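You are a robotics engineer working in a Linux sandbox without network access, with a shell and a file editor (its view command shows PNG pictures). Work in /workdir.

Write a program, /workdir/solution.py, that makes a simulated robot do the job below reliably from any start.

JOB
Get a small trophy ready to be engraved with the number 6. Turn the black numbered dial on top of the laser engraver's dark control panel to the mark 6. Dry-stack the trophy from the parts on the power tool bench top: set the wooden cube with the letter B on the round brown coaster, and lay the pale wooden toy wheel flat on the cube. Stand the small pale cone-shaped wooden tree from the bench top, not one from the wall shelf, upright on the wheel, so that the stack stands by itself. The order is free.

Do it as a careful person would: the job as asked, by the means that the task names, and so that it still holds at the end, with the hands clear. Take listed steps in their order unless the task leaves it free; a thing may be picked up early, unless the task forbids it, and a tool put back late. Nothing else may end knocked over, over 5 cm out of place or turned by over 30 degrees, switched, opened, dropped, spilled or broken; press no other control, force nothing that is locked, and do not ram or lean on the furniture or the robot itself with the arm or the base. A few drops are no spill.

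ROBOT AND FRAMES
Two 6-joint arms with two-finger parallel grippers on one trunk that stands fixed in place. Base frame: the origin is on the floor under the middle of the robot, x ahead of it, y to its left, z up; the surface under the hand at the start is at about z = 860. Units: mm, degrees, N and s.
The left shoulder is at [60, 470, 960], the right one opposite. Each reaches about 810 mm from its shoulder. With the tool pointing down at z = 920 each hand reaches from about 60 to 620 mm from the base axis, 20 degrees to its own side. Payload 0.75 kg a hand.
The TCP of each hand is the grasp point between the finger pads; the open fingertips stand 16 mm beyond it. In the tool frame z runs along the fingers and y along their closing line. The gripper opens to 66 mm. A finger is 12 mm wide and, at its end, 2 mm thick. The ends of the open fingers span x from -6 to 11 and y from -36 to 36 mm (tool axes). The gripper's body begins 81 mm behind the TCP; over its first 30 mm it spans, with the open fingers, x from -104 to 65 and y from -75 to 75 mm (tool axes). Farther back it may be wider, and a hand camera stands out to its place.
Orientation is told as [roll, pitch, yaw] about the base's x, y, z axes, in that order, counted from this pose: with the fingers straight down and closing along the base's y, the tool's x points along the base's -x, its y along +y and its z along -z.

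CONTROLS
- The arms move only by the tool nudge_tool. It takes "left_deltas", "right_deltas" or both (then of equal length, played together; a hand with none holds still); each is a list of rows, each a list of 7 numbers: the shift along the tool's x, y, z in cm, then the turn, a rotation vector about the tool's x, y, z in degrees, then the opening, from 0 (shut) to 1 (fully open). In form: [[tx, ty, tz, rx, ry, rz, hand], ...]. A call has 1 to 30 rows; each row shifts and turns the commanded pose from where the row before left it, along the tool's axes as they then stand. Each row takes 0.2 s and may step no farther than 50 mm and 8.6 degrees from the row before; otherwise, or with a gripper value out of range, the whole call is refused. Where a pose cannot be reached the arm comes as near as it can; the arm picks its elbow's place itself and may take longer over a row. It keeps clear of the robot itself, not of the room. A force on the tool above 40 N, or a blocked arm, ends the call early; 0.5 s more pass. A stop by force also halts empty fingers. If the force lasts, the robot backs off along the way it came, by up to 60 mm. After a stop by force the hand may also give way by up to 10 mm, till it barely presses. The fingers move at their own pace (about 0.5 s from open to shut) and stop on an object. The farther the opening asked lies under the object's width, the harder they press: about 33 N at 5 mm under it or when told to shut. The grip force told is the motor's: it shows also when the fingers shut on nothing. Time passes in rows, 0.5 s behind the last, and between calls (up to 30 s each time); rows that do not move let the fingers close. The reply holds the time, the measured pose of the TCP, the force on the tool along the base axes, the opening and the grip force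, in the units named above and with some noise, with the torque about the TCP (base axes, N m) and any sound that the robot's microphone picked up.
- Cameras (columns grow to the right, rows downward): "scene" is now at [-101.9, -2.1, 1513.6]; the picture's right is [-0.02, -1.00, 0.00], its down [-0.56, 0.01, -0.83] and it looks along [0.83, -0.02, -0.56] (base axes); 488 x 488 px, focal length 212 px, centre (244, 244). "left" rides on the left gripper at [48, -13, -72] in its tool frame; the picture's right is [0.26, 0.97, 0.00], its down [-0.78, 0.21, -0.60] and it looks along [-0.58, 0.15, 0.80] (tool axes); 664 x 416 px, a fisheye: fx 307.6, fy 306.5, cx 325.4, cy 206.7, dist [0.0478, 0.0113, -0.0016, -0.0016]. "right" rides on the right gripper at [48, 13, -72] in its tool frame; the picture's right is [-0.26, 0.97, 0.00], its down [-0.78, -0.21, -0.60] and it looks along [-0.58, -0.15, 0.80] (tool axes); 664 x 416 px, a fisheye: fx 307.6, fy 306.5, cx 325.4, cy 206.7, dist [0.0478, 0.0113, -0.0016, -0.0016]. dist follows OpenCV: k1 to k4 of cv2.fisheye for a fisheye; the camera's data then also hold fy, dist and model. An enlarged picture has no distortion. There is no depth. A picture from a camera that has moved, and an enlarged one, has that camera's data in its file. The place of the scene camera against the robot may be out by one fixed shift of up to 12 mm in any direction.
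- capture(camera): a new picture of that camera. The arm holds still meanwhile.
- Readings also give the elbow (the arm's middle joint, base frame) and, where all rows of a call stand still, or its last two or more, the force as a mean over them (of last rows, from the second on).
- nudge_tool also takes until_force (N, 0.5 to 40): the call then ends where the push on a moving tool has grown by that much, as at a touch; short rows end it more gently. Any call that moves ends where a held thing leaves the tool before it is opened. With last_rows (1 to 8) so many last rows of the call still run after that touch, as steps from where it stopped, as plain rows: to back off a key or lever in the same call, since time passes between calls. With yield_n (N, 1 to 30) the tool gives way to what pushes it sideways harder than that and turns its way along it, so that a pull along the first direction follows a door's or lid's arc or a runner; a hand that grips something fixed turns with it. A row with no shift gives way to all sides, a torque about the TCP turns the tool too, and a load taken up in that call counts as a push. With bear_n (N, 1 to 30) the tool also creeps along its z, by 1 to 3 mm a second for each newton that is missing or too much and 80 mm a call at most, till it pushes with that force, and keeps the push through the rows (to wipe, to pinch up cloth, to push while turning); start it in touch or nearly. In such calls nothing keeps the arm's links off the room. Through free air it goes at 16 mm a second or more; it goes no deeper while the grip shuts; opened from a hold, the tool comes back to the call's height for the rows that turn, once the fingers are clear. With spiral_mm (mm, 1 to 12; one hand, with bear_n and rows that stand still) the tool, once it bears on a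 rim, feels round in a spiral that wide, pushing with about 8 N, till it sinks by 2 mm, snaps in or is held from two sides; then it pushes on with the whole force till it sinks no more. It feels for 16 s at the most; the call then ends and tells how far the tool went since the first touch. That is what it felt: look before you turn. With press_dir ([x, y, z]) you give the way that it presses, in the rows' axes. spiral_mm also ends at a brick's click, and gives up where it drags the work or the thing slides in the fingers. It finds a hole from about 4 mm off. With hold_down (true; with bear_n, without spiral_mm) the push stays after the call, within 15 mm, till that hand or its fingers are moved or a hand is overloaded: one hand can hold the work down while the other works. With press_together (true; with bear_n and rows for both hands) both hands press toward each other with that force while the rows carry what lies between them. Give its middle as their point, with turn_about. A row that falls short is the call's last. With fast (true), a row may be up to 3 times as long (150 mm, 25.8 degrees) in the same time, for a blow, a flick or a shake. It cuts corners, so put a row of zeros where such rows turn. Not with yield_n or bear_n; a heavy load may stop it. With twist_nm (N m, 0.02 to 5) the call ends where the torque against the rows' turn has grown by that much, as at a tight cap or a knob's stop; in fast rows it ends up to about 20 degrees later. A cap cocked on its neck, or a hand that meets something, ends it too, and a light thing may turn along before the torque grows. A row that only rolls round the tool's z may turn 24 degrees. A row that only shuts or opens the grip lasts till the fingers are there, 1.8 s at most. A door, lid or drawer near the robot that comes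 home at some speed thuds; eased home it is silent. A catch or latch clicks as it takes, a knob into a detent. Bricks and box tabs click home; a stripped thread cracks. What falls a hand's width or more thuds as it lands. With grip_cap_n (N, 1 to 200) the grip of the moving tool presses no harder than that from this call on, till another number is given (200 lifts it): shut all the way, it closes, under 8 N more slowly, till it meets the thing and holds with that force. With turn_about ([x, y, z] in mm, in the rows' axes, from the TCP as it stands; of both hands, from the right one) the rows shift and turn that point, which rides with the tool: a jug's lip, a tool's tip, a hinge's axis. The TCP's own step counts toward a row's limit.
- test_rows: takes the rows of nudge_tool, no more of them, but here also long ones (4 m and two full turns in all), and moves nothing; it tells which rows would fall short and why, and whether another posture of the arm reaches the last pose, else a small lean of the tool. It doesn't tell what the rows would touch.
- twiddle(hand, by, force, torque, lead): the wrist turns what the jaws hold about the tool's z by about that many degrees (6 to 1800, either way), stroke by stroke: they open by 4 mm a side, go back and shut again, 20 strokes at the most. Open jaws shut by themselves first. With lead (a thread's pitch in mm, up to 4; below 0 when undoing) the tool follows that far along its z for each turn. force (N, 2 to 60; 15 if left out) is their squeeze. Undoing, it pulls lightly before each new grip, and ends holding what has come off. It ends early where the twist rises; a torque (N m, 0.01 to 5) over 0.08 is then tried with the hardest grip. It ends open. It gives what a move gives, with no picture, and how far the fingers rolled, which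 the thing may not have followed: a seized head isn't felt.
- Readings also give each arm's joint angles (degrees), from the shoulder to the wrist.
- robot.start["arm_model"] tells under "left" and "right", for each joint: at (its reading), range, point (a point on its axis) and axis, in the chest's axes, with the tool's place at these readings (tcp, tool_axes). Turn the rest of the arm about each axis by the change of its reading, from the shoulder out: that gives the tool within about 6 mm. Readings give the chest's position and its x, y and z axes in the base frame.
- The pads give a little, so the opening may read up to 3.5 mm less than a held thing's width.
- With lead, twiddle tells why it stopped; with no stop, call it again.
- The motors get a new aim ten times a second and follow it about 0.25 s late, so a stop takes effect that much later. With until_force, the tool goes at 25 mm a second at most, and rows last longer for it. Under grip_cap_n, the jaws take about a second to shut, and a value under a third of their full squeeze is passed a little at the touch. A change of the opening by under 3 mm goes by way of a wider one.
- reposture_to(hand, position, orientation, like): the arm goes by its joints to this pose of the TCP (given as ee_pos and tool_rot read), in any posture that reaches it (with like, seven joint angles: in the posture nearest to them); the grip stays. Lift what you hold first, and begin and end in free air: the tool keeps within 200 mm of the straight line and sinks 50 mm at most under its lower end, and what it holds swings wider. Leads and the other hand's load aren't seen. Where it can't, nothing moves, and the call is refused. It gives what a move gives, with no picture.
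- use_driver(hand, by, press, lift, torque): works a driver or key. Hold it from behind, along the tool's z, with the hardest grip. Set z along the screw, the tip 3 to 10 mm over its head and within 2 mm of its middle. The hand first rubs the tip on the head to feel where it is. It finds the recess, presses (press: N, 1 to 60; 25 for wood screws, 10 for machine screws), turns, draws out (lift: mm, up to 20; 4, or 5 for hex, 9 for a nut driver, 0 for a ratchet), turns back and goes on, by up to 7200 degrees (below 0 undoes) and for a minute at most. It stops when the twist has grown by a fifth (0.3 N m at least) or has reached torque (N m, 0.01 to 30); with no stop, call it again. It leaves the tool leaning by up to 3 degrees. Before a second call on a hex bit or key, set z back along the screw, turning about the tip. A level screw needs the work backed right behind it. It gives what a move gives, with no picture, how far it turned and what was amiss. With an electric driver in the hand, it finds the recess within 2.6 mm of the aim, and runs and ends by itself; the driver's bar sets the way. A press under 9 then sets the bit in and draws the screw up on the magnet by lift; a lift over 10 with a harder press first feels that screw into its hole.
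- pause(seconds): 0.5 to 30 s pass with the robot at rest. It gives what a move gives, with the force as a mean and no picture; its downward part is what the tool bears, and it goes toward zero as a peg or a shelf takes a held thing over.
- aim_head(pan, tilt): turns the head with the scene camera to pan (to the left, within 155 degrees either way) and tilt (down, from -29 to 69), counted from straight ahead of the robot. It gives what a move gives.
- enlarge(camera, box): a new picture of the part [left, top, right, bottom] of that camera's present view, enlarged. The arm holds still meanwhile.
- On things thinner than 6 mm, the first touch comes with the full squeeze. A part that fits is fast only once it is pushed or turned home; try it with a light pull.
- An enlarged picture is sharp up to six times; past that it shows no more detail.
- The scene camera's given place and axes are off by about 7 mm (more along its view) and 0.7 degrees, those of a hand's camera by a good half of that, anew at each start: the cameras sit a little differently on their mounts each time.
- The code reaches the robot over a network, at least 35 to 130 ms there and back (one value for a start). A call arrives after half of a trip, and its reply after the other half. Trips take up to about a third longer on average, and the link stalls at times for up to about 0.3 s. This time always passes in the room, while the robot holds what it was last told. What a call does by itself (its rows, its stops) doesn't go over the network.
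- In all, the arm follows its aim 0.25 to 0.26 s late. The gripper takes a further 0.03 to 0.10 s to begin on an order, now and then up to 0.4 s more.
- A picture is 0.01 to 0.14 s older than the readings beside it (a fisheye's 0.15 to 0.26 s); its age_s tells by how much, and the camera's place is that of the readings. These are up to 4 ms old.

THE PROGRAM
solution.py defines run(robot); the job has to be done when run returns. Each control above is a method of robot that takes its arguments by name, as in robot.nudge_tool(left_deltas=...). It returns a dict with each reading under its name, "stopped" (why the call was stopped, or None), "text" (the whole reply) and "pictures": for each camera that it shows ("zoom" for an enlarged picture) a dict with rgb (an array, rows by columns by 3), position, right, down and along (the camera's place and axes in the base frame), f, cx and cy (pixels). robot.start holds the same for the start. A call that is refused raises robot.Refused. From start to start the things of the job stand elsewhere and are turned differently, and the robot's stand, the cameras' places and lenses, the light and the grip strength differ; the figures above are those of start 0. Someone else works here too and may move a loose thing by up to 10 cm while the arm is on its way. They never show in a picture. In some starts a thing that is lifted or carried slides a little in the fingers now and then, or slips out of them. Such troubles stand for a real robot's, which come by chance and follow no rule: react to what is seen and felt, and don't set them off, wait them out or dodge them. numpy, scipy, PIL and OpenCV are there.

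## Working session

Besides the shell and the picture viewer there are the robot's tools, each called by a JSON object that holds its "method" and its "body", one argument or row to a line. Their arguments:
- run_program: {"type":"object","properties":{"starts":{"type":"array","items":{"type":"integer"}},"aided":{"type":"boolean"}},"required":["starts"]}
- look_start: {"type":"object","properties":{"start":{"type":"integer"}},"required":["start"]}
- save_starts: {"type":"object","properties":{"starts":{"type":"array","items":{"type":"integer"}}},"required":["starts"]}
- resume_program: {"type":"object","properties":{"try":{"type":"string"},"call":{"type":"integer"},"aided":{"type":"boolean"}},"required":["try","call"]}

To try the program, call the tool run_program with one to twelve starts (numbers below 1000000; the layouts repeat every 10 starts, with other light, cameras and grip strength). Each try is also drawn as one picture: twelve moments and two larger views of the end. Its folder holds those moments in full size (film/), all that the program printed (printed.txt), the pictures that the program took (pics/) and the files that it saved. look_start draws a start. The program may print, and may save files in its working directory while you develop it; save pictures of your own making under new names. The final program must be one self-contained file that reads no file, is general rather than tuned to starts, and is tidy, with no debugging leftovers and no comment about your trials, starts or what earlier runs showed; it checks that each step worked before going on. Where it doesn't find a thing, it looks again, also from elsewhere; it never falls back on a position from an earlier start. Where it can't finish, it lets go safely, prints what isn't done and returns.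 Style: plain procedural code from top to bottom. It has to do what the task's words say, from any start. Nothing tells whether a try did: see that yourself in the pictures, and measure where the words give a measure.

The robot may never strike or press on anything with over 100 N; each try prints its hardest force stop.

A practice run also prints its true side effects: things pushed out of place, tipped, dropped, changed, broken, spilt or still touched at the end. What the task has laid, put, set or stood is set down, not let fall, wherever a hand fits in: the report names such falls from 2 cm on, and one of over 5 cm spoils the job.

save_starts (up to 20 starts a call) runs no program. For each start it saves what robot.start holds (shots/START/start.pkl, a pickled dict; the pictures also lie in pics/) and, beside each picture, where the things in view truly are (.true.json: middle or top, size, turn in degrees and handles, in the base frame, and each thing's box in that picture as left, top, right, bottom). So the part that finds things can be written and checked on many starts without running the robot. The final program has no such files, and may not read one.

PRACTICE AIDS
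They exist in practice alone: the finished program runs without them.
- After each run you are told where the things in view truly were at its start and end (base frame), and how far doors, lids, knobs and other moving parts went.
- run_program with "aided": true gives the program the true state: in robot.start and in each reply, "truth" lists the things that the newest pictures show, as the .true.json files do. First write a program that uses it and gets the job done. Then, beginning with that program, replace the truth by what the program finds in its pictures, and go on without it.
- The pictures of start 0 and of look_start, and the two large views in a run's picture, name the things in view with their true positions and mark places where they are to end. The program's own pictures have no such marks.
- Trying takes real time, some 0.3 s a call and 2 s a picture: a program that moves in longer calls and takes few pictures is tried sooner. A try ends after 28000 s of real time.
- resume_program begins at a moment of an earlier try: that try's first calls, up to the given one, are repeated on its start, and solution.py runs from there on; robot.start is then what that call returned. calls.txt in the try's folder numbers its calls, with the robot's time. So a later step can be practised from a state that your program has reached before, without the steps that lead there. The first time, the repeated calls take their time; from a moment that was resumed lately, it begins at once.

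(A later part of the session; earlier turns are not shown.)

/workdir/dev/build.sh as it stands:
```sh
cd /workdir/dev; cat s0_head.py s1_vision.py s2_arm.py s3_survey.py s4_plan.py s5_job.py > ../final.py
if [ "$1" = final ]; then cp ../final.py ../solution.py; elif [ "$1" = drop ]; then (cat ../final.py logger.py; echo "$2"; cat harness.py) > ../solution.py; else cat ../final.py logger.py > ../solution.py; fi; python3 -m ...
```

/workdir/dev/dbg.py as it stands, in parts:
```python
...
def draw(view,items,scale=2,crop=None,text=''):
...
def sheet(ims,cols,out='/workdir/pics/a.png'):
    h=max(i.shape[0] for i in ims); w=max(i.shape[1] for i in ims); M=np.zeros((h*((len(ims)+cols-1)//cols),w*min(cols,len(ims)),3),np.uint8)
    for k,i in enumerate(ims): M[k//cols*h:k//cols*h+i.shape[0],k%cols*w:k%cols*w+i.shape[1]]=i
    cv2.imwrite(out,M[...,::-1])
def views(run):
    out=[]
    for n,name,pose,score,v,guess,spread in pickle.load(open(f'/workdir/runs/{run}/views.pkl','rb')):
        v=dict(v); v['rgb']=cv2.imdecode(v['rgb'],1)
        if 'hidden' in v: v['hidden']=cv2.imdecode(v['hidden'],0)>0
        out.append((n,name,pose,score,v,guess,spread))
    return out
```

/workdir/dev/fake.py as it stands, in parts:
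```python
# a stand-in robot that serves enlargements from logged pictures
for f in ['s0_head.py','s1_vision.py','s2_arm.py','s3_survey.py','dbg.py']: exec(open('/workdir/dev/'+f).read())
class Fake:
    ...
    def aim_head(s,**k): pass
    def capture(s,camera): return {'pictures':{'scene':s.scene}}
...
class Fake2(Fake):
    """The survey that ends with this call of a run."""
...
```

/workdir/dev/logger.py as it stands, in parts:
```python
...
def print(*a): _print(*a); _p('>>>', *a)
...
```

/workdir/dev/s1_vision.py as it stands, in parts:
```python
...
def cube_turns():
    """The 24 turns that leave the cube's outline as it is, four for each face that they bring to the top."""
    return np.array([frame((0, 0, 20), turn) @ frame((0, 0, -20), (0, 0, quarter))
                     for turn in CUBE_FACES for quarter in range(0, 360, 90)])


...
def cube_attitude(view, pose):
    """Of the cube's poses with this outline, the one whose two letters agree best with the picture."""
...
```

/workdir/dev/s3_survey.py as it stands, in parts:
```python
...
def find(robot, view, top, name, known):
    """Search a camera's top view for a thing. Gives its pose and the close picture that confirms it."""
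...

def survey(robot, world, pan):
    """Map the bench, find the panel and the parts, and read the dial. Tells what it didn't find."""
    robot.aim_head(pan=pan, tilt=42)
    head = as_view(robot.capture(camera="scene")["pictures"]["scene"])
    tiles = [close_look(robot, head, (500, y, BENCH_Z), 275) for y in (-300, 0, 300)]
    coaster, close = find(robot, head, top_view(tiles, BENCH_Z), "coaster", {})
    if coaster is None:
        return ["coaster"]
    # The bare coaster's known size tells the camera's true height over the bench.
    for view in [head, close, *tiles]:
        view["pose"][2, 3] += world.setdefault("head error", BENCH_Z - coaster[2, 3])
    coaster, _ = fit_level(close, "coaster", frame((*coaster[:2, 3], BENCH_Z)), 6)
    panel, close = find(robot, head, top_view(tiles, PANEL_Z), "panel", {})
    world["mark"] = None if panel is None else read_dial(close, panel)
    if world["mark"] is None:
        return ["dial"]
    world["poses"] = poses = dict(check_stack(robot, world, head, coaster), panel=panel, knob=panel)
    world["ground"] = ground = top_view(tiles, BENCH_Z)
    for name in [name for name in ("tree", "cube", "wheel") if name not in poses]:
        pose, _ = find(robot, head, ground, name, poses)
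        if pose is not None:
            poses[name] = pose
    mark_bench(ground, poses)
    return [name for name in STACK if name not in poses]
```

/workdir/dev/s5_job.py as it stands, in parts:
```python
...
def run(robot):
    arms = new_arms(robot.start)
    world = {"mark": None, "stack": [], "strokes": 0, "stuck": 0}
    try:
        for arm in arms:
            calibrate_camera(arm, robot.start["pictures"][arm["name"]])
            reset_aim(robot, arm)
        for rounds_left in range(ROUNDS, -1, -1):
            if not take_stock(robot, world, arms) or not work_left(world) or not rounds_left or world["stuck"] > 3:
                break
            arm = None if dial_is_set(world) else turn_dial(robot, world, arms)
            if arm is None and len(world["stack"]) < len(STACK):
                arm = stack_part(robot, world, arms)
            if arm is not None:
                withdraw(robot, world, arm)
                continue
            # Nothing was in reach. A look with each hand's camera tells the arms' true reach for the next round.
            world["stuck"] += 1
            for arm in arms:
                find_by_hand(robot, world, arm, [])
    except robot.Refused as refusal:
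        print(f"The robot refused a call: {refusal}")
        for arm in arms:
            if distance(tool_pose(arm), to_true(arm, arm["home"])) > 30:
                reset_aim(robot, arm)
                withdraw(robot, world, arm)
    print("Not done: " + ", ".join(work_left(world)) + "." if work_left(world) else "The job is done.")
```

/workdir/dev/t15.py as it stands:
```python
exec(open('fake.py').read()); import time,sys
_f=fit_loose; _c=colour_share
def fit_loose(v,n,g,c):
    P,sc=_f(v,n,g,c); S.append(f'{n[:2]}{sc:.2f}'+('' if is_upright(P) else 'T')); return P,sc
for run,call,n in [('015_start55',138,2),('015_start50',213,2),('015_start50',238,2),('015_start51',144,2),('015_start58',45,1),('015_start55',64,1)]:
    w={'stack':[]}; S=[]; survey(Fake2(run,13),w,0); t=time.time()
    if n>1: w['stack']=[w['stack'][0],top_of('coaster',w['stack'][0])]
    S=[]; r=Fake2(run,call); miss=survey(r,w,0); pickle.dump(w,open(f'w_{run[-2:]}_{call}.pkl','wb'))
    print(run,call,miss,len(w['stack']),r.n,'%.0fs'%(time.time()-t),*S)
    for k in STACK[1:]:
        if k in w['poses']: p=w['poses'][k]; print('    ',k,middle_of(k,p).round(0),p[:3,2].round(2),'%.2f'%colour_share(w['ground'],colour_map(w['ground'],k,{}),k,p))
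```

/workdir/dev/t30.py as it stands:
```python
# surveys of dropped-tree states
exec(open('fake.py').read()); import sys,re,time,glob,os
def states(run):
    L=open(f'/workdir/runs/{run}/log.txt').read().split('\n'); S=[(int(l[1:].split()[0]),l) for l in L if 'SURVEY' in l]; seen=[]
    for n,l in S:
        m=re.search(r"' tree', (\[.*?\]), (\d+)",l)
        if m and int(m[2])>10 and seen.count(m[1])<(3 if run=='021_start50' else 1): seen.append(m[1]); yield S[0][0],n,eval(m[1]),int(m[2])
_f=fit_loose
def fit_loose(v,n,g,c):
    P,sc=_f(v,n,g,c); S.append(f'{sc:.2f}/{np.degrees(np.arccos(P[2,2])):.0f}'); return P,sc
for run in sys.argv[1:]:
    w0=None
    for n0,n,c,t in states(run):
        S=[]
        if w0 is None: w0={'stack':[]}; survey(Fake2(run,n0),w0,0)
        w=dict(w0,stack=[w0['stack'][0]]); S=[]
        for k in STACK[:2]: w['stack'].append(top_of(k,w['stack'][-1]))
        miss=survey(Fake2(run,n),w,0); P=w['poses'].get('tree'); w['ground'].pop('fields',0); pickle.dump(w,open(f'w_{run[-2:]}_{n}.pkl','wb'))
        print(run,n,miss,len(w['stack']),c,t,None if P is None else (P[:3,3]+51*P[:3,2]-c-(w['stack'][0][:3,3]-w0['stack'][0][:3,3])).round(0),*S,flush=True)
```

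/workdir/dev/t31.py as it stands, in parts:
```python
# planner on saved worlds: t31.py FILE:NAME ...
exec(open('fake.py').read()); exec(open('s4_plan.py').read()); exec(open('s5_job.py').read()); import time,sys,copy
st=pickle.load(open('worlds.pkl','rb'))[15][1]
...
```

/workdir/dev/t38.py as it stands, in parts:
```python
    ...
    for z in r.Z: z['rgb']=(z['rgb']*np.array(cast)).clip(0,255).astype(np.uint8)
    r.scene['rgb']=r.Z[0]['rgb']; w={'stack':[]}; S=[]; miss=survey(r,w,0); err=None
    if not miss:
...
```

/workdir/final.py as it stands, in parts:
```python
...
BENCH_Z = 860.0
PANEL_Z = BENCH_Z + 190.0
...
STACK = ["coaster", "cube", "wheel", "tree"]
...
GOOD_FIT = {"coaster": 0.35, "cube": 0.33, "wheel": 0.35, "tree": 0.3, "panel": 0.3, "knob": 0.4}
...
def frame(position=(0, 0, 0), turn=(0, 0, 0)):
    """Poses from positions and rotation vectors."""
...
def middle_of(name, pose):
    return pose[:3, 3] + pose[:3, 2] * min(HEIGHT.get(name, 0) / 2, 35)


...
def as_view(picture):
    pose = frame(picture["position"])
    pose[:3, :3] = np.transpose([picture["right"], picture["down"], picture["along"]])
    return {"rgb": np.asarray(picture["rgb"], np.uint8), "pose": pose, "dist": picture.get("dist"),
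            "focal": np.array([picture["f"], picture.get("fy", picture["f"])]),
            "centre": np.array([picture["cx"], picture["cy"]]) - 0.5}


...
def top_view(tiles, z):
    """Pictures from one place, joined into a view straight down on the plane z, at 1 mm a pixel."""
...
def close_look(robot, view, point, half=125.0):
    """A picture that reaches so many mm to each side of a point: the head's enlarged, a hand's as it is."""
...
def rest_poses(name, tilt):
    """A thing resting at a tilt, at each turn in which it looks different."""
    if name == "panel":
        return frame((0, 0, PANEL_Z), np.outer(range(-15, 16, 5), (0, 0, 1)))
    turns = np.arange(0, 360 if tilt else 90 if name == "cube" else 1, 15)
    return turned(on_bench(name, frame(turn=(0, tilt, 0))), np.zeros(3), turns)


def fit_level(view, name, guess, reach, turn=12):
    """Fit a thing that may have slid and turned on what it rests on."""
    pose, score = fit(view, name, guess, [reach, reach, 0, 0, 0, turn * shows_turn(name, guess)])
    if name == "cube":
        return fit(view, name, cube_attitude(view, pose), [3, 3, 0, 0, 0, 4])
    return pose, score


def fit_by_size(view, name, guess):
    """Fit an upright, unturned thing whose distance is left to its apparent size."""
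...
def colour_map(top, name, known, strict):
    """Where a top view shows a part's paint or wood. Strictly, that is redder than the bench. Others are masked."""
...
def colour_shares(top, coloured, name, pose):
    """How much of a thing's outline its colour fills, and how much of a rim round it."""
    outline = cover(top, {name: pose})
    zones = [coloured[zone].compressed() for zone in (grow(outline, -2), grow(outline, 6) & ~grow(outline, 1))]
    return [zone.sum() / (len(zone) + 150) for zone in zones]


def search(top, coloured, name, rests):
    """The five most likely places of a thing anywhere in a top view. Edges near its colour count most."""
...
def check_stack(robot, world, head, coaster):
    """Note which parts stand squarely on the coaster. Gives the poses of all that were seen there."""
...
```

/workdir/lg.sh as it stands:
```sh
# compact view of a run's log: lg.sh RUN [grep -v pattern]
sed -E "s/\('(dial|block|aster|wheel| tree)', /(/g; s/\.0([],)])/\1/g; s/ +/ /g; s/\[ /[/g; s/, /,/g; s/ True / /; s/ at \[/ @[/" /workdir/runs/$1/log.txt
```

```bash
cd /workdir/dev; cat s1_vision.py
```

```text
# ---------------------------------------------------------------- poses and cameras

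def frame(position=(0, 0, 0), turn=(0, 0, 0)):
    """Poses from positions and rotation vectors."""
    position, turn = np.broadcast_arrays(np.asarray(position, float), np.asarray(turn, float))
    pose = np.zeros(position.shape[:-1] + (4, 4))
    matrices = Rotation.from_rotvec(np.radians(turn).reshape(-1, 3)).as_matrix()
    pose[..., :3, :3] = matrices.reshape(position.shape + (3,))
    pose[..., :3, 3] = position
    pose[..., 3, 3] = 1
    return pose


def turn_of(pose):
    return Rotation.from_matrix(pose[..., :3, :3]).as_rotvec(degrees=True)


def place_points(pose, points):
    return np.asarray(points, float) @ np.swapaxes(pose[..., :3, :3], -1, -2) + pose[..., None, :3, 3]


def shifted(pose, by):
    return frame(by) @ pose


def lifted(pose, height):
    return shifted(pose, (0, 0, height))


def backed(pose, length):
    return pose @ frame((0, 0, -length))


def offset(pose, change, pivot):
    """The pose shifted, and turned about a pivot, by six numbers along the base's axes."""
    return frame(change[..., :3] + pivot, change[..., 3:]) @ shifted(pose, -pivot)


def change_to(start, end):
    """The six numbers that offset the start, about its own origin, to the end."""
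    return np.array([*(end - start)[:3, 3], *turn_of(end @ np.linalg.inv(start))])


def turned(pose, pivot, angles):
    """The pose turned about the upright line through a pivot."""
    return offset(pose, np.multiply.outer(angles, np.eye(6)[5]), pivot)


def middle_of(name, pose):
    return pose[:3, 3] + pose[:3, 2] * min(HEIGHT.get(name, 0) / 2, 35)


def is_upright(pose):
    return pose[2, 2] > 0.99


def shows_turn(name, pose):
    """Whether a turn about the upright changes how a thing looks."""
    return name not in PROFILE or not is_upright(pose)


def distance(one, other):
    return np.linalg.norm((one - other)[..., :3, 3], axis=-1)


def heading(vector):
    return np.degrees(np.arctan2(vector[..., 1], vector[..., 0]))


def wrap(angle, period=360.0):
    return (angle + period / 2) % period - period / 2


def as_view(picture):
    pose = frame(picture["position"])
    pose[:3, :3] = np.transpose([picture["right"], picture["down"], picture["along"]])
    return {"rgb": np.asarray(picture["rgb"], np.uint8), "pose": pose, "dist": picture.get("dist"),
            "focal": np.array([picture["f"], picture.get("fy", picture["f"])]),
            "centre": np.array([picture["cx"], picture["cy"]]) - 0.5}


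def project(view, points):
    local = (points - view["pose"][:3, 3]) @ view["pose"][:3, :3]
    if view["dist"] is None:
        scale = 1 / np.maximum(local[..., 2], 1e-3)
    else:
        radius = np.hypot(local[..., 0], local[..., 1]) + 1e-9
        angle = np.minimum(np.arctan2(radius, local[..., 2]), 1.5)
        scale = angle * np.polyval([*view["dist"][::-1], 1], angle ** 2) / radius
    return view["centre"] + view["focal"] * local[..., :2] * scale[..., None]


def rays(view, pixels):
    flat = (pixels - view["centre"]) / view["focal"]
    ahead = np.ones(flat.shape[:-1])
    if view["dist"] is not None:
        angle = radius = np.linalg.norm(flat, axis=-1) + 1e-9
        for _ in range(6):
            angle = radius / np.polyval([*view["dist"][::-1], 1], angle ** 2)
        ahead = radius / np.tan(angle)
    local = np.concatenate([flat, ahead[..., None]], axis=-1)
    return (local / np.linalg.norm(local, axis=-1, keepdims=True)) @ view["pose"][:3, :3].T


def on_plane(view, pixels, z):
    way, eye = rays(view, pixels), view["pose"][:3, 3]
    return eye + way * ((z - eye[2]) / np.minimum(way[..., 2:], -1e-3))


def pixel_grid(shape):
    return np.dstack(np.meshgrid(np.arange(shape[1]), np.arange(shape[0]))).astype(float)


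def sample(image, pixels):
    """The image's values at a 2-D array of pixel places; zero outside it."""
    return cv2.remap(image, np.clip(pixels, -9, 9999).astype(np.float32), None, cv2.INTER_LINEAR)


def blur(image, sigma):
    return cv2.GaussianBlur(image, (0, 0), sigma)


def grow(mask, pixels):
    """The mask widened by so many pixels, or narrowed if they are negative."""
    disc = cv2.getStructuringElement(cv2.MORPH_ELLIPSE, (2 * abs(pixels) + 1,) * 2)
    return (cv2.dilate if pixels > 0 else cv2.erode)(mask.astype(np.uint8), disc) > 0


def depth_in(mask):
    """How many pixels inside the mask each pixel lies."""
    return cv2.distanceTransform(mask.astype(np.uint8), cv2.DIST_L2, 3)


def top_view(tiles, z):
    """Pictures from one place, joined into a view straight down on the plane z, at 1 mm a pixel."""
    eye = tiles[0]["pose"][:3, 3]
    view = {"pose": frame(eye, (180, 0, 0)), "dist": None,
            "focal": np.full(2, eye[2] - z), "centre": np.array([eye[0] - MAP_LOW[0], MAP_HIGH[1] - eye[1]])}
    points = on_plane(view, pixel_grid(np.subtract(MAP_HIGH, MAP_LOW)[::-1]), z)
    total, weights = 0, 1e-6
    for tile in tiles:
        pixels = project(tile, points)
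        weight = np.minimum(pixels, np.array(tile["rgb"].shape[1::-1]) - 1 - pixels).min(-1).clip(0)
        total = total + sample(tile["rgb"], pixels) * weight[..., None]
        weights = weights + weight[..., None]
    view["rgb"] = (total / weights).astype(np.uint8)
    # The tint is the colour against the bench's, which fills the brightest third of the view.
    image = colours(view["rgb"], 1.5)
    warmth = image[..., 0] + image[..., 2]
    view["tint"] = tint = image - np.median(image[warmth > np.percentile(warmth[weights[..., 0] > 1], 67)], 0)
    view["dark"] = (tint[..., 2] < -0.17) | (tint[..., 0] < -0.8)
    wood = grow(~view["dark"] & (abs(tint[..., 1]) < 0.12), -3)
    _, labels, stats, _ = cv2.connectedComponentsWithStats(wood.astype(np.uint8))
    view["bench"] = hull_mask(view, np.argwhere(labels == np.r_[0, stats[1:, 4]].argmax())[:, ::-1])
    return view


def colours(rgb, sigma=0.8):
    """Brightness, redness and yellowness as logarithms, so that the light only adds to them."""
    red, green, blue = np.log(blur(rgb.astype(np.float32), sigma) + 10).transpose(2, 0, 1)
    return np.dstack([(red + green + blue) / 3, red - green, green - blue])


def hull_mask(view, pixels):
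    mask = np.zeros(view["rgb"].shape[:2], np.uint8)
    return cv2.fillConvexPoly(mask, cv2.convexHull(np.clip(pixels, -9999, 9999).astype(np.int32)), 1) > 0


def cover(view, poses):
    """Where these things show in the picture."""
    mask = np.zeros(view["rgb"].shape[:2], bool)
    ring = circle_edges(1, 0)[:, :2]
    for name, pose in poses.items():
        for x, y, bottom, top, length, width, rounding in SOLIDS[name]:
            rim = (x, y) + np.sign(ring + 1e-6) * (length, width) + ring * rounding
            points = [(*spot, z) for spot in rim for z in (bottom, top)]
            mask |= hull_mask(view, project(view, place_points(pose, points)))
    return mask


# ---------------------------------------------------------------- outlines and their fit

def line_edges(corners, closed=False, spacing=2.0):
    """Rows of point and direction along a chain of corners."""
    corners = np.asarray(corners, float)
    rows = []
    for start, end in zip(corners, np.roll(corners, -1, 0) if closed else corners[1:]):
        length = np.linalg.norm(end - start)
        count = max(1, int(length / spacing))
        rows += [[*(start + (end - start) * (i + 0.5) / count), *((end - start) / length)] for i in range(count)]
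    return np.array(rows)


def circle_edges(radius, z, x=0.0, y=0.0):
    angle = np.linspace(0, 2 * np.pi, int(12 + 2.5 * radius), endpoint=False)
    cos, sin = np.cos(angle), np.sin(angle)
    return np.column_stack([x + radius * cos, y + radius * sin, z + 0 * cos, -sin, cos, 0 * cos])


def box_edges(x0, x1, y0, y1, z, spacing=2.0):
    return line_edges([(x0, y0, z), (x1, y0, z), (x1, y1, z), (x0, y1, z)], True, spacing)


@cache
def skin(name):
    """Points along a part's edges, in its own frame."""
    if name == "cube":
        return np.vstack([box_edges(-20, 20, -20, 20, z) for z in (0, 40)])[:, :3]
    return np.vstack([circle_edges(radius, z) for radius, z in PROFILE[name]])[:, :3]


@cache
def cube_turns():
    """The 24 turns that leave the cube's outline as it is, four for each face that they bring to the top."""
    return np.array([frame((0, 0, 20), turn) @ frame((0, 0, -20), (0, 0, quarter))
                     for turn in CUBE_FACES for quarter in range(0, 360, 90)])


def cube_edges(eye):
    """The borders of the faces that show, or of their paint, and the outline along the bevels."""
    rows = []
    for index, face in enumerate(cube_turns()):
        out, _, up = np.linalg.solve(face, [*eye, 1])[:3] - (18, 0, 40)
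        outline, painted = (up > 0) != (up + out > 0), index < 8
        if painted and up > 0.2 * np.linalg.norm(eye):
            rows.append(line_edges(place_points(face, [(15.4, -15.4, 40), (15.4, 15.4, 40)])))
        if outline or up > 0 and not painted:
            rows.append(line_edges(place_points(face, [(18, -18, 40), (18, 18, 40)]), spacing=2 if outline else 4))
    return np.vstack(rows)


def round_edges(name, eye):
    rows = [circle_edges(radius, z) for radius, z in CIRCLES[name]]
    profile = PROFILE[name]
    for (r0, z0), (r1, z1) in zip(profile, profile[1:]):
        if z1 - z0 < 4:
            continue
        cos = (r0 + (r1 - r0) / (z1 - z0) * (eye[2] - z0)) / max(np.hypot(*eye[:2]), 1e-6)
        for side in (-1, 1) if abs(cos) < 1 else ():
            angle = np.arctan2(eye[1], eye[0]) + side * np.arccos(cos)
            rows.append(line_edges([(r * np.cos(angle), r * np.sin(angle), z) for r, z in [(r0, z0), (r1, z1)]]))
    rows = np.vstack(rows)
    way = eye - rows[:, :3]
    sight = rows[:, :3] + np.arange(1.5, 90, 1.5)[:, None, None] * way / np.linalg.norm(way, axis=1)[:, None]
    radii, levels = np.transpose(profile)
    inside = np.hypot(sight[..., 0], sight[..., 1]) < np.interp(sight[..., 2], levels, radii, 0, 0) - 0.6
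    return rows[~inside.any(0)]


def panel_edges():
    """The dial's plate, the display, the two buttons and the panel's sides, about the dial's foot."""
    return np.vstack([box_edges(-37, 37, -37, 37, 0), box_edges(94, 122, -37, 37, 0, 4),
                      box_edges(-160, 190, -50, 50, 0, 10),
                      circle_edges(11, 8, -110, 20), circle_edges(11, 8, -110, -20)])


def edges_of(name, eye):
    """The edges of a thing that show from the eye, both in the thing's own frame."""
    if name == "panel":
        return np.vstack([panel_edges(), round_edges("knob", eye)])
    if name == "fingers":
        return np.vstack([line_edges(np.multiply(FINGER_EDGE, (1, side, 1)), spacing=1.0) for side in (-1, 1)])
    return cube_edges(eye) if name == "cube" else round_edges(name, eye)


def edge_fields(view):
    """Edge strength and direction (as a doubled angle) at three degrees of blur."""
    if "fields" not in view:
        image = colours(view["rgb"]) * np.float32([1, 3, 2])
        dx, dy = [cv2.Sobel(image, cv2.CV_32F, i, 1 - i, scale=1 / 8) for i in (1, 0)]
        xx, yy, xy = (dx * dx).sum(-1), (dy * dy).sum(-1), (dx * dy).sum(-1)
        field = np.dstack([yy - xx, -2 * xy]) / (cv2.dilate(xx + yy, np.ones((5, 5))) + 0.03 ** 2)[..., None]
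        field[view.get("hidden", False)] = 0
        view["fields"] = [blur(field, 2.5), blur(field, 1.2), field]
    return view["fields"]


def open_edges(view, name, pose):
    """The thing's edges that lie in the picture and not behind anything known."""
    eye = np.linalg.solve(pose, view["pose"][:, 3])[:3]
    edges = edges_of(name, eye)
    seen = np.ones(view["rgb"].shape[:2], np.float32) - view.get("hidden", 0)
    return edges[sample(seen, project(view, place_points(pose, edges[:, :3]))[None])[0] > 0.99]


def edge_scores(view, field, edges, poses):
    """For each pose, how well the picture's edges run along the thing's: 1 at best, 0 by chance."""
    pixels = project(view, place_points(poses, edges[:, :3]))
    run = project(view, place_points(poses, edges[:, :3] + edges[:, 3:] * 0.5)) - pixels
    du, dv = run[..., 0], run[..., 1]
    found = sample(field, pixels)
    return ((found[..., 0] * (du * du - dv * dv) + found[..., 1] * 2 * du * dv) / (du * du + dv * dv + 1e-9)).mean(1)


def fit(view, name, guess, spread, seeds=None):
    """The best pose near the guess and its score. Spread tells how near, for three shifts and three turns."""
    random = np.random.default_rng(0)
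    spread = np.asarray(spread, float)
    pivot = middle_of(name, guess)
    fields = edge_fields(view)
    count = int(np.clip(np.prod(1 + spread / 2), 200, 2500))
    changes = random.uniform(-1, 1, (count, 6)) * spread if seeds is None else seeds
    step = np.minimum(spread / 3, [2, 2, 2, 4, 4, 4])
    pose = guess
    for generation in range(21):
        if generation % 3 == 0:
            edges = open_edges(view, name, pose)
        if len(edges) < 25:
            return guess, 0.0
        scores = edge_scores(view, fields[min(generation // 5, 2)], edges, offset(guess, changes, pivot))
        doubt = 0.015 * ((changes / np.maximum(spread, 1e-6)) ** 2).sum(1)
        best = np.argsort(doubt - scores)[:24]
        pose, score = offset(guess, changes[best[0]], pivot), scores[best[0]]
        parent, one, other = changes[random.choice(best, (3, 120))]
        noise = random.normal(size=(120, 6)) * step * 0.8 ** generation
        children = parent + (one - other) * random.uniform(0, 1.3, (120, 1)) + noise
        changes = np.vstack([changes[best], children.clip(-1.5 * spread, 1.5 * spread)])
    return pose, float(score)


def cube_attitude(view, pose):
    """Of the cube's poses with this outline, the one whose two letters agree best with the picture."""
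    options = pose @ cube_turns()
    faces = options[:, None] @ cube_turns()[[0, 4]]
    cells = np.pad((pixel_grid(LETTER.shape).reshape(-1, 2) - 6) * (2, -2), ((0, 0), (0, 1)), constant_values=40)
    points = place_points(faces.reshape(-1, 4, 4), cells)
    _, red, yellow = np.moveaxis(sample(colours(view["rgb"]), project(view, points)), -1, 0)
    warmth = red + yellow
    pattern, letter = warmth - warmth.mean(1, keepdims=True), LETTER.ravel() - LETTER.mean()
    likeness = pattern @ letter / (np.linalg.norm(pattern, axis=1) + 1) / np.linalg.norm(letter)
    sight = view["pose"][:3, 3] - points.mean(1)
    facing = (faces.reshape(-1, 4, 4)[:, :3, 2] * sight).sum(1) / np.linalg.norm(sight, axis=1)
    evidence = (2 * likeness + (warmth < -0.4).mean(1) - 1) * (facing * 4 - 0.5).clip(0, 1)
    return options[np.argmax(evidence.reshape(-1, 2).sum(1) + 0.25 * options[:, 2, 2])]
```

```bash
cd /workdir/dev; cat > t40.py <<'EOF'
exec(open('fake.py').read()); import sys
for run,call in [('027_start54',165),('027_start52',162),('027_start52',191),('027_start52',198)]:
    r=Fake2(run,call); head=as_view(r.scene)
    tiles=[close_look(r,head,(500,y,BENCH_Z),275) for y in (-300,0,300)]
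    top=top_view(tiles,BENCH_Z)
    loosely,strictly=[colour_map(top,'coaster',{},s) for s in (False,True)]
    G=search(top,loosely,'coaster',rest_poses('coaster',0))
    F=[fit_level(top,'coaster',g,7) for g in G]
    print(run,call)
    for p,s in F:
        close=close_look(r,head,middle_of('coaster',p)); q,s2=fit_by_size(close,'coaster',p)
        print('  ',p[:3,3].round(),round(s,2),np.round(colour_shares(top,loosely,'coaster',p),2),np.round(colour_shares(top,strictly,'coaster',p),2),q[:3,3].round(),round(s2,2))
    cv2.imwrite(f'/tmp/top_{call}.png',np.hstack([top['rgb'],loosely.filled(0)[...,None].repeat(3,2).astype(np.uint8)*255])[...,::-1])
ims=[cv2.imread(f'/tmp/top_{c}.png')[...,::-1] for c in (165,162)]
sheet([cv2.resize(i,None,fx=.7,fy=.7) for i in ims],2)
EOF
python3 t40.py
```

```text
027_start54 165
   [628. 155. 860.] 0.5 [0.98 0.92] [0.36 0.25] [632. 156. 857.] 0.57
   [617. 153. 860.] 0.27 [0.98 0.92] [0.31 0.24] [610. 152. 866.] 0.23
   [776. 240. 860.] 0.21 [0.9  0.62] [0.11 0.27] [780. 241. 857.] 0.17
   [591. 236. 860.] 0.14 [0.97 0.76] [0.   0.04] [611. 242. 842.] 0.12
   [ 630. -417.  860.] 0.21 [0.61 0.21] [0. 0.] [ 568. -387.  911.] 0.19
027_start52 162
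   [ 813. -110.  860.] 0.26 [0.36 0.69] [0. 0.] [ 921. -119.  796.] 0.23
   [ 509. -302.  860.] 0.17 [0.34 0.59] [0.14 0.48] [ 550. -326.  815.] 0.15
   [460.  29. 860.] 0.19 [0.98 0.92] [0.14 0.12] [453.  28. 869.] 0.13
   [ 618. -130.  860.] 0.21 [0.87 0.81] [0.31 0.69] [ 625. -132.  854.] 0.27
   [ 608. -128.  860.] 0.17 [0.91 0.84] [0.39 0.64] [ 625. -132.  854.] 0.27
027_start52 191
   [ 807. -106.  860.] 0.25 [0.35 0.7 ] [0. 0.] [ 913. -116.  786.] 0.17
   [457.  29. 860.] 0.2 [0.98 0.92] [0.17 0.16] [457.  29. 859.] 0.14
   [ 505. -299.  860.] 0.18 [0.34 0.61] [0.14 0.49] [ 545. -318.  818.] 0.2
   [ 614. -129.  860.] 0.28 [0.87 0.8 ] [0.28 0.68] [ 622. -130.  853.] 0.34
   [735. -87. 860.] 0.12 [0.64 0.67] [0.13 0.46] [770. -88. 831.] 0.15
027_start52 198
   [ 813. -111.  860.] 0.29 [0.35 0.69] [0. 0.] [ 871. -120.  819.] 0.18
   [ 619. -131.  860.] 0.3 [0.86 0.8 ] [0.27 0.68] [ 621. -132.  858.] 0.34
   [460.  29. 860.] 0.18 [0.98 0.92] [0.14 0.11] [466.  28. 854.] 0.13
   [ 618. -131.  860.] 0.3 [0.86 0.8 ] [0.27 0.68] [ 621. -132.  858.] 0.34
   [763. -10. 860.] 0.14 [0.98 0.91] [0.61 0.44] [772. -11. 853.] 0.12
```

View /workdir/pics/a.png

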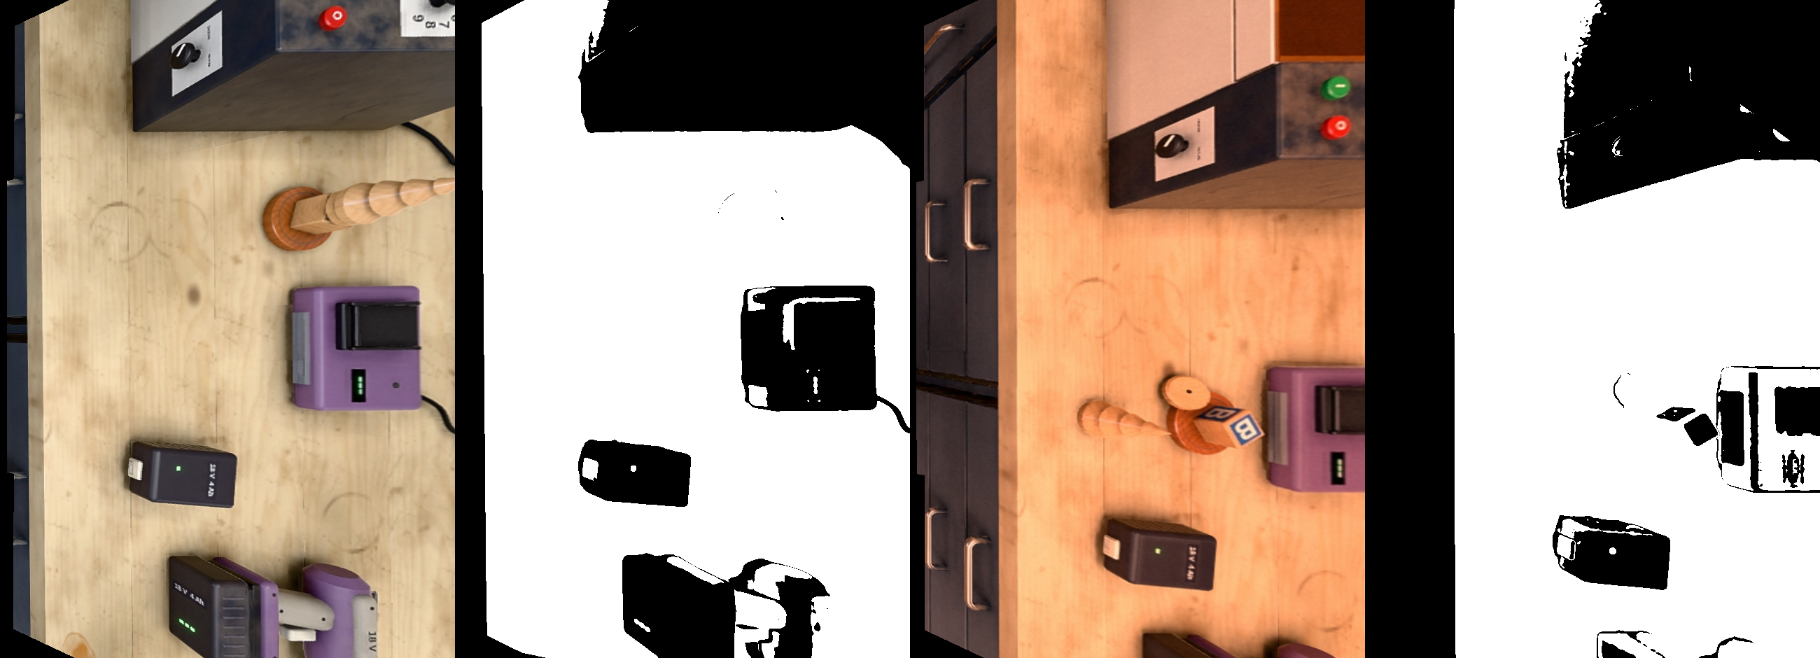

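```bash
cd /workdir/dev; sed -n '155,175p' ../runs/027_start54/calls.txt | cut -c1-110; sed -i "s/\[('027_start54',165).*\]:/[('027_start54',160),('027_start54',165)]:/; s/(165,162)/(160,165)/" t40.py; python3 t40.py;  cat logger.py | head -80
```

```text
155 332.4 s nudge_tool
156 334.4 s nudge_tool
157 337.2 s nudge_tool
158 344.9 s nudge_tool
159 346.0 s aim_head
160 346.1 s capture
161 346.2 s enlarge
162 346.2 s enlarge
163 346.4 s enlarge
164 347.8 s enlarge
165 348.2 s enlarge
166 349.8 s aim_head
167 349.9 s capture
168 350.0 s enlarge
169 350.1 s enlarge
170 350.2 s enlarge
171 351.9 s enlarge
172 358.5 s enlarge
173 358.9 s enlarge
027_start54 160
   [628. 155. 860.] 0.5 [0.98 0.92] [0.36 0.25] [632. 156. 857.] 0.57
   [617. 153. 860.] 0.27 [0.98 0.92] [0.31 0.24] [610. 152. 866.] 0.23
   [776. 240. 860.] 0.21 [0.9  0.62] [0.11 0.27] [780. 241. 857.] 0.17
   [591. 236. 860.] 0.14 [0.97 0.76] [0.   0.04] [611. 242. 842.] 0.12
   [ 630. -417.  860.] 0.21 [0.61 0.21] [0. 0.] [ 568. -387.  911.] 0.19
027_start54 165
   [628. 155. 860.] 0.5 [0.98 0.92] [0.36 0.25] [632. 156. 857.] 0.57
   [617. 153. 860.] 0.27 [0.98 0.92] [0.31 0.24] [610. 152. 866.] 0.23
   [776. 240. 860.] 0.21 [0.9  0.62] [0.11 0.27] [780. 241. 857.] 0.17
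   [591. 236. 860.] 0.14 [0.97 0.76] [0.   0.04] [611. 242. 842.] 0.12
   [ 630. -417.  860.] 0.21 [0.61 0.21] [0. 0.] [ 568. -387.  911.] 0.19


# ======== development logging (not part of the final program)
import pickle as _pickle, time as _time
_LOG = []; _R = {}
class _Spy:
    def __init__(s, robot): s.r = robot; s.start = robot.start; s.Refused = robot.Refused; s.last = robot.start; s.n = 0
    def __getattr__(s, name):
        def call(**kw):
            r = getattr(s.r, name)(**kw); s.n += 1
            if 'clock' in r: s.last = r
            if 'truth' in r: _R['truth'] = r['truth']
            return r
        return call
def _p(*a): _LOG.append(' '.join(str(x) for x in ('[%d %.0fs]' % (_R['r'].n, _R['r'].last['clock']),) + a))
def _wrap(name, after):
    f = globals()[name]
    def g(*a, **k):
        out = f(*a, **k); after(out, *a, **k); return out
    globals()[name] = g
_VIEWS = []
def _fit(out, view, name, guess, spread, seeds=None):
    if 'tint' in view or name == 'fingers' or view['rgb'].shape[0] < 200: return
    d = np.linalg.inv(guess) @ out[0]
    _p('  fit', 'hand' if view['dist'] is not None else 'head', name, '%.2f' % out[1], (out[0] - guess)[:3, 3], turn_of(d), 'at', out[0][:3, 3])
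    _VIEWS.append((_R['r'].n, name, out[0], out[1], {k: (cv2.imencode('.png', v.astype(np.uint8))[1] if k in ('rgb', 'hidden') else v) for k, v in view.items() if k in ('rgb', 'pose', 'dist', 'focal', 'centre', 'hidden')}, guess, spread))
def _tr():
    return [(t['name'][-5:], t['centre'], t.get('tilt')) if 'now' not in t else ('dial', t['now']) for t in _R.get('truth', []) if t['name'] in ('letter block', 'toy wheel', 'turned tree', 'laser engraver numeral dial', 'coaster')]
_wrap('fit', _fit)
_wrap('hand_view', lambda v, r, w, a: _p('look', 'L' * int(v['located']), 'w', a['width'], *_tr()))
_wrap('follow', lambda ok, r, a, poses, touching=False, n=0: _p('  go', a['name'][0], len(poses), ok, 'T' * touching, poses[-1][:3, 3], np.array(lean_of(poses[-1])).round(0), 'miss', (tool_pose(a) - poses[-1])[:3, 3], 'F%.0f' % np.linalg.norm(r.last[a['name'] + '_wrist_force']), joints(a, a['read'])[1:3].round(0)))
_wrap('correct_arm', lambda ok, a, p, d: _p('  arm', ok, change_to(a['read'], p), 'res', change_to(tool_pose(a), p), a['error']['mean'][a['own']]))
_wrap('plan_move', lambda o, w, a, n, g: _p('PLAN', n, o[0] and o[0]['name'], 'direct' if o[2] is g else o[2] is not None and (o[2][:3, 3], o[2][:3, 2]), 'from', w['poses'][n][:3, 3], w['poses'][n][:3, 2]))
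_wrap('set_opening', lambda ok, r, a, w, n=4: _p('grip', w, ok, a['width'], tool_pose(a)[:3, 3], 'F', r.last[a['name'] + '_wrist_force']))
_wrap('survey', lambda m, r, w, pan: _p('SURVEY', m, w['mark'], len(w['stack']), *_tr()))
_print = print
def print(*a): _print(*a); _p('>>>', *a)
_run = run
def run(robot):
    np.set_printoptions(precision=1, suppress=True, linewidth=170); _R['r'] = _Spy(robot); t = _time.time()
    try: _run(_R['r'])
    finally:
        _print('calls', _R['r'].n, 'real', round(_time.time() - t)); open('log.txt', 'w').write('\n'.join(_LOG) + '\n'); _pickle.dump(_VIEWS, open('views.pkl', 'wb'))
```

```bash
cd /workdir/dev; sh ../lg.sh 027_start54 | grep -E "^\[(16[0-9]|17[0-3]) " | cut -c1-150; sh ../lg.sh 027_start54 | grep "head coaster" | cut -c1-100
```

```text
[164 346s] fit head coaster 0.23 [-6.1 -1.2 4.9] [0. 0. 0.] @[611.1 152.2 864.9]
[165 346s] fit head coaster 0.23 [-7.7 -1.4 6.3] [0. 0. 0.] @[609.5 152.1 866.3]
[165 346s] SURVEY ['coaster'] 3.0283299143115676 3 (90) ([633,153,894],0) ([631,153,867],0) ([632,155,921],0) ([630,155,979],0)
[165 346s] >>> Not found: coaster.
[171 350s] fit head coaster 0.57 [2.2 0.3 -2.1] [0. 0. 0.] @[633.2 157.8 857.9]
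[171 350s] fit head coaster 0.57 [-0.5 -0.1 0. ] [0. 0. 0.] @[632.7 157.8 860. ]
[172 350s] fit head panel 0.41 [-0. -0. 0.] [0. 0. -0.1] @[559.4 334.4 1050. ]
[173 350s] fit head tree 0.57 [0.3 0.3 0. ] [0. 0. 0.] @[632.5 160.6 928. ]
[173 350s] SURVEY [] 3.02822349468867 4 (90) ([633,153,894],0) ([631,153,867],0) ([632,155,921],0) ([630,155,979],0)
[173 350s] >>> The job is done.
[8 3s] fit head coaster 0.69 [2.1 0.4 -1.6] [0. 0. 0.] @[628.9 156.2 858.4]
[8 3s] fit head coaster 0.69 [-0. -0. 0.] [0. 0. 0.] @[628.9 156.2 860. ]
[38 65s] fit head coaster 0.60 [2.3 0.6 -1.8] [0. 0. 0.] @[629.1 156.3 858.2]
[38 65s] fit head coaster 0.60 [-0.2 -0.1 0. ] [0. 0. 0.] @[628.9 156.2 860. ]
[72 139s] fit head coaster 0.56 [3.3 0.7 -3.2] [0. 0. 0.] @[630.8 156.4 856.8]
[72 139s] fit head coaster 0.56 [-1.7 -0.4 0. ] [0. 0. 0.] @[629.1 156. 860. ]
[100 202s] fit head coaster 0.53 [3.6 0.8 -3.4] [0. 0. 0.] @[631. 156.4 856.6]
[100 202s] fit head coaster 0.53 [-1.9 -0.5 0. ] [0. 0. 0.] @[629.1 156. 860. ]
[132 271s] fit head coaster 0.56 [4.2 0.8 -3.8] [0. 0. 0.] @[631.9 156.3 856.2]
[132 271s] fit head coaster 0.55 [-2.4 -0.5 0. ] [0. 0. 0.] @[629.5 155.8 860. ]
[164 346s] fit head coaster 0.23 [-6.1 -1.2 4.9] [0. 0. 0.] @[611.1 152.2 864.9]
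[165 346s] fit head coaster 0.23 [-7.7 -1.4 6.3] [0. 0. 0.] @[609.5 152.1 866.3]
[171 350s] fit head coaster 0.57 [2.2 0.3 -2.1] [0. 0. 0.] @[633.2 157.8 857.9]
[171 350s] fit head coaster 0.57 [-0.5 -0.1 0. ] [0. 0. 0.] @[632.7 157.8 860. ]
```

```bash
cd /workdir/dev; python3 - <<'EOF'
s=open('s3_survey.py').read()
old=s[s.index('def survey(robot, world, pan):'):s.index('    panel, close = find(robot, head, top_view(tiles, PANEL_Z)')]
new='''def find_coaster(robot, world, head, tiles):
    """The coaster's pose, or None. Parts may hide much of it, so less of it will do where it last was."""
    near, score = None, 0
    if world["stack"]:
        near, score = fit_level(close_look(robot, head, world["stack"][0][:3, 3]), "coaster", world["stack"][0], 14)
    if score > GOOD_FIT["coaster"]:
        return near
    coaster, close = find(robot, head, top_view(tiles, BENCH_Z), "coaster", {})
    if coaster is None:
        return near if score > GOOD_FIT["coaster"] * 0.7 else None
    if not world["stack"]:
        # The bare coaster's known size tells the camera's true height over the bench.
        world["head error"] += BENCH_Z - coaster[2, 3]
        for view in [head, close, *tiles]:
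            view["pose"][2, 3] += BENCH_Z - coaster[2, 3]
    return fit_level(close, "coaster", frame((*coaster[:2, 3], BENCH_Z)), 6)[0]


def survey(robot, world, pan):
    """Map the bench, find the panel and the parts, and read the dial. Tells what it didn't find."""
    robot.aim_head(pan=pan, tilt=42)
    head = as_view(robot.capture(camera="scene")["pictures"]["scene"])
    head["pose"][2, 3] += world["head error"]
    tiles = [close_look(robot, head, (500, y, BENCH_Z), 275) for y in (-300, 0, 300)]
    coaster = find_coaster(robot, world, head, tiles)
    if coaster is None:
        return ["coaster"]
'''
s=s.replace(old,new); open('s3_survey.py','w').write(s)
s=open('s5_job.py').read()
s=s.replace('world = {"mark": None, "stack": [], "strokes": 0, "stuck": 0}','world = {"mark": None, "stack": [], "head error": 0, "strokes": 0, "stuck": 0}')
open('s5_job.py','w').write(s)
EOF
grep -n "'stack': *\[\]\|\"stack\": *\[\]" *.py | cut -c1-60
sed -i "s/w={'stack':\[\]}/w={'stack':[],'head error':0}/" t38.py t5.py t30.py t15.py 2>/dev/null
cat > t41.py <<'EOF'
exec(open('fake.py').read()); import sys
_f=fit_level
def fit_level(v,n,g,r,t=12):
    o=_f(v,n,g,r,t)
    if n=='coaster' and r==14: print('   near',o[0][:3,3].round(1),round(o[1],2))
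    return o
for run,calls in [('027_start54',[5,38,72,160,170]),('027_start52',[5,162,175,191,198])]:
    w={'stack':[],'head error':0}
    for call in calls:
        r=Fake2(run,call); m=survey(r,w,0); print(run,call,m,len(w['stack']),round(w['head error'],1),{k:p[:3,3].round().tolist() for k,p in w['poses'].items() if k in STACK},flush=True)
EOF
python3 t41.py
```

```text
s5_job.py:238:    world = {"mark": None, "stack": [], "head 
t15.py:6:    w={'stack':[]}; S=[]; survey(Fake2(run,13),w,0)
t20.py:3:w={'stack':[]}; survey(Fake2('018_start62',59),w,0)
t20.py:4:w6={'stack':[]}; survey(Fake2('018_start66',13),w6,
t30.py:15:        if w0 is None: w0={'stack':[]}; survey(Fak
t35.py:16:        if w0 is None: w0={'stack':[]}; survey(Fak
t38.py:13:    r.scene['rgb']=r.Z[0]['rgb']; w={'stack':[]}; 
t39.py:3:    w={'stack':[]}; survey(Fake2('022_start54',5),w
t5.py:6:    r=Fake(f'005_start{s}'); w={'stack':[]}; t=time.
027_start54 5 [] 1 2.0 {'coaster': [629.0, 156.0, 860.0], 'tree': [382.0, -18.0, 860.0], 'cube': [338.0, 177.0, 860.0], 'wheel': [351.0, 101.0, 860.0]}
   near [629.5 156.4 860. ] 0.6
027_start54 38 [] 1 2.0 {'coaster': [629.0, 156.0, 860.0], 'tree': [382.0, -18.0, 860.0], 'cube': [551.0, 115.0, 860.0], 'wheel': [351.0, 101.0, 860.0]}
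   near [629.6 156.1 860. ] 0.56
027_start54 72 [] 2 2.0 {'coaster': [630.0, 156.0, 860.0], 'cube': [630.0, 157.0, 874.0], 'tree': [382.0, -18.0, 860.0], 'wheel': [351.0, 101.0, 860.0]}
   near [630.2 155.9 860. ] 0.56
027_start54 160 ['tree'] 1 2.0 {'coaster': [630.0, 156.0, 860.0], 'cube': [627.0, 137.0, 894.0], 'wheel': [749.0, 200.0, 884.0]}
   near [633.2 157.8 860. ] 0.58
027_start54 170 ['tree'] 1 2.0 {'coaster': [633.0, 158.0, 860.0], 'cube': [630.0, 139.0, 894.0], 'wheel': [773.0, 198.0, 884.0]}
027_start52 5 [] 1 0.1 {'coaster': [619.0, -131.0, 860.0], 'tree': [473.0, -126.0, 860.0], 'cube': [537.0, 124.0, 860.0], 'wheel': [442.0, -7.0, 860.0]}
   near [ 618.8 -130.7  860. ] 0.25
027_start52 162 [] 1 0.1 {'coaster': [619.0, -131.0, 860.0], 'cube': [611.0, -114.0, 894.0], 'tree': [473.0, -126.0, 860.0], 'wheel': [593.0, 186.0, 884.0]}
   near [ 623.4 -132.6  860. ] 0.38
027_start52 175 [] 2 0.1 {'coaster': [623.0, -133.0, 860.0], 'cube': [626.0, -133.0, 874.0], 'tree': [477.0, -127.0, 860.0], 'wheel': [562.0, 171.0, 884.0]}
   near [ 614.6 -129.   860. ] 0.29
027_start52 191 ['dial'] 2 0.1 {'coaster': [623.0, -133.0, 860.0], 'cube': [626.0, -133.0, 874.0], 'tree': [477.0, -127.0, 860.0], 'wheel': [562.0, 171.0, 884.0]}
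   near [ 618.9 -131.2  860. ] 0.33
027_start52 198 [] 2 0.1 {'coaster': [619.0, -131.0, 860.0], 'cube': [621.0, -131.0, 874.0], 'tree': [473.0, -126.0, 860.0], 'wheel': [458.0, 305.0, 875.0]}
```

```bash
cd /workdir/dev; cat > t42.py <<'EOF'
exec(open('fake.py').read()); import sys
src=open('s1_vision.py').read(); src=src[src.index('def cube_attitude'):].replace("    return options[","    E.append((evidence.reshape(-1,2),options,view,pose))\n    return options["); E=[]; exec(src)
w={'stack':[],'head error':0}; survey(Fake2('027_start52',5),w,0); ims=[]
for call in (162,175,198):
    r=Fake2('027_start52',call); head=as_view(r.scene); E.clear()
    w['stack']=w['stack'][:1]
    tiles=[close_look(r,head,(500,y,BENCH_Z),275) for y in (-300,0,300)]
    c=find_coaster(r,w,head,tiles); out=check_stack(r,w,head,c)
    ev,op,v,p=E[0]; o=np.argsort(-ev.sum(1))[:4]
    print(call,[(ev[i].round(2).tolist(),op[i][2,2].round(1)) for i in o],v['focal'],out['cube'][:3,3])
    ims.append(draw(v,[('cube',out['cube'])],3,400))
sheet(ims,3)
EOF
python3 t42.py
```

```text
162 [([-0.0, 0.15], np.float64(0.0)), ([-0.0, -0.0], np.float64(0.0)), ([-0.0, -0.0], np.float64(0.0)), ([-0.0, -0.0], np.float64(-1.0))] [1873.17 1873.17] [ 610.76 -114.02  894.  ]
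175 [([0.81, 0.77], np.float64(1.0)), ([-0.0, 0.81], np.float64(0.0)), ([0.77, -0.0], np.float64(0.0)), ([0.3, 0.32], np.float64(0.0))] [1902.44 1902.44] [ 626.04 -132.74  874.  ]
198 [([0.75, 0.56], np.float64(1.0)), ([-0.0, 0.75], np.float64(0.0)), ([0.56, -0.0], np.float64(0.0)), ([0.13, 0.31], np.float64(0.0))] [1873.17 1873.17] [ 621.26 -131.29  874.  ]
```

View /workdir/pics/a.png

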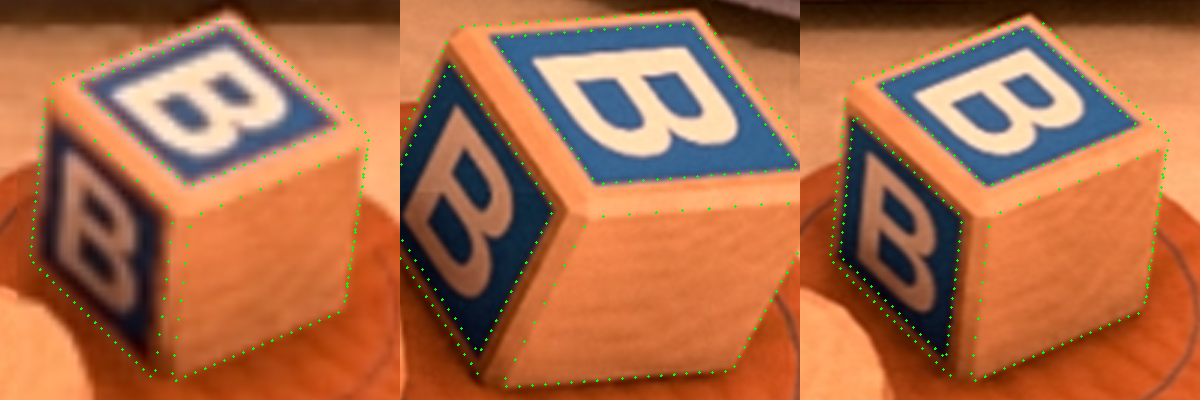

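```bash
cd /workdir/dev; cat > t43.py <<'EOF'
exec(open('fake.py').read()); import sys
src=open('s1_vision.py').read(); src=src[src.index('def cube_attitude'):]
exec(src.replace('def cube_attitude(view, pose)','def att(view,pose,k)').replace('.mean(1) - 1)','.mean(1) - k)').replace("    return options[np.argmax(evidence.reshape(-1, 2).sum(1) + 0.25 * options[:, 2, 2])]","    return evidence.reshape(-1, 2).sum(1) + 0.25 * options[:, 2, 2]"))
R={}; n=0
for f in sorted(glob.glob('/workdir/runs/0[12]*/views.pkl')):
    run=f.split('/')[-2]
    if run<'017': continue
    for c,name,pose,score,v,guess,spread in views(run):
        if name!='cube' or v['dist'] is not None or score<.4 or list(spread)!=[3,3,0,0,0,4]: continue
        n+=1; ref=att(v,pose,1.).argmax()
        for sig in (0,1.2,2,3):
            u=dict(v,rgb=cv2.GaussianBlur(v['rgb'],(0,0),sig) if sig else v['rgb'])
            for k in (1,.8,.6,.45):
                e=att(u,pose,k); same=np.linalg.norm((pose@cube_turns()[e.argmax()]-pose@cube_turns()[ref])[:3,2])<.1
                R.setdefault((sig,k),[]).append(same)
                if not same and sig==0: print(run,c,k,round(score,2),np.sort(e)[-3:])
print(n)
for k,v in R.items(): print(k,len(v)-sum(v))
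EOF
python3 t43.py | tail -40
```

```text
206
(0, 1) 0
(0, 0.8) 0
(0, 0.6) 0
(0, 0.45) 0
(1.2, 1) 0
(1.2, 0.8) 0
(1.2, 0.6) 0
(1.2, 0.45) 0
(2, 1) 1
(2, 0.8) 0
(2, 0.6) 0
(2, 0.45) 0
(3, 1) 9
(3, 0.8) 6
(3, 0.6) 1
(3, 0.45) 1
```

```bash
cd /workdir/dev; sed -i 's/(warmth < -0.4).mean(1) - 1)/(warmth < -0.4).mean(1) - 0.6)/' s1_vision.py; sh build.sh; cp ../final.py ../v7.py; awk 'length>120' s*.py; python3 t38.py 0 6 | cut -c1-110
```

```text
41  [] 3.00 3.0 True tr0.60 cu0.61 wh0.57 flat 0.50 gear 0.08
36  [] 3.03 3.0 True tr0.58 cu0.69 wh0.57 flat 0.47 gear 0.08
58  [] 3.01 2.0 True tr0.59 cu0.61 wh0.56 flat 0.53 gear 0.09
62  [] 3.04 3.0 True tr0.55 cu0.55 wh0.55 flat 0.44 gear 0.07
72  [] 3.00 2.0 True tr0.61 cu0.55 wh0.57 flat 0.45 gear 0.08
```

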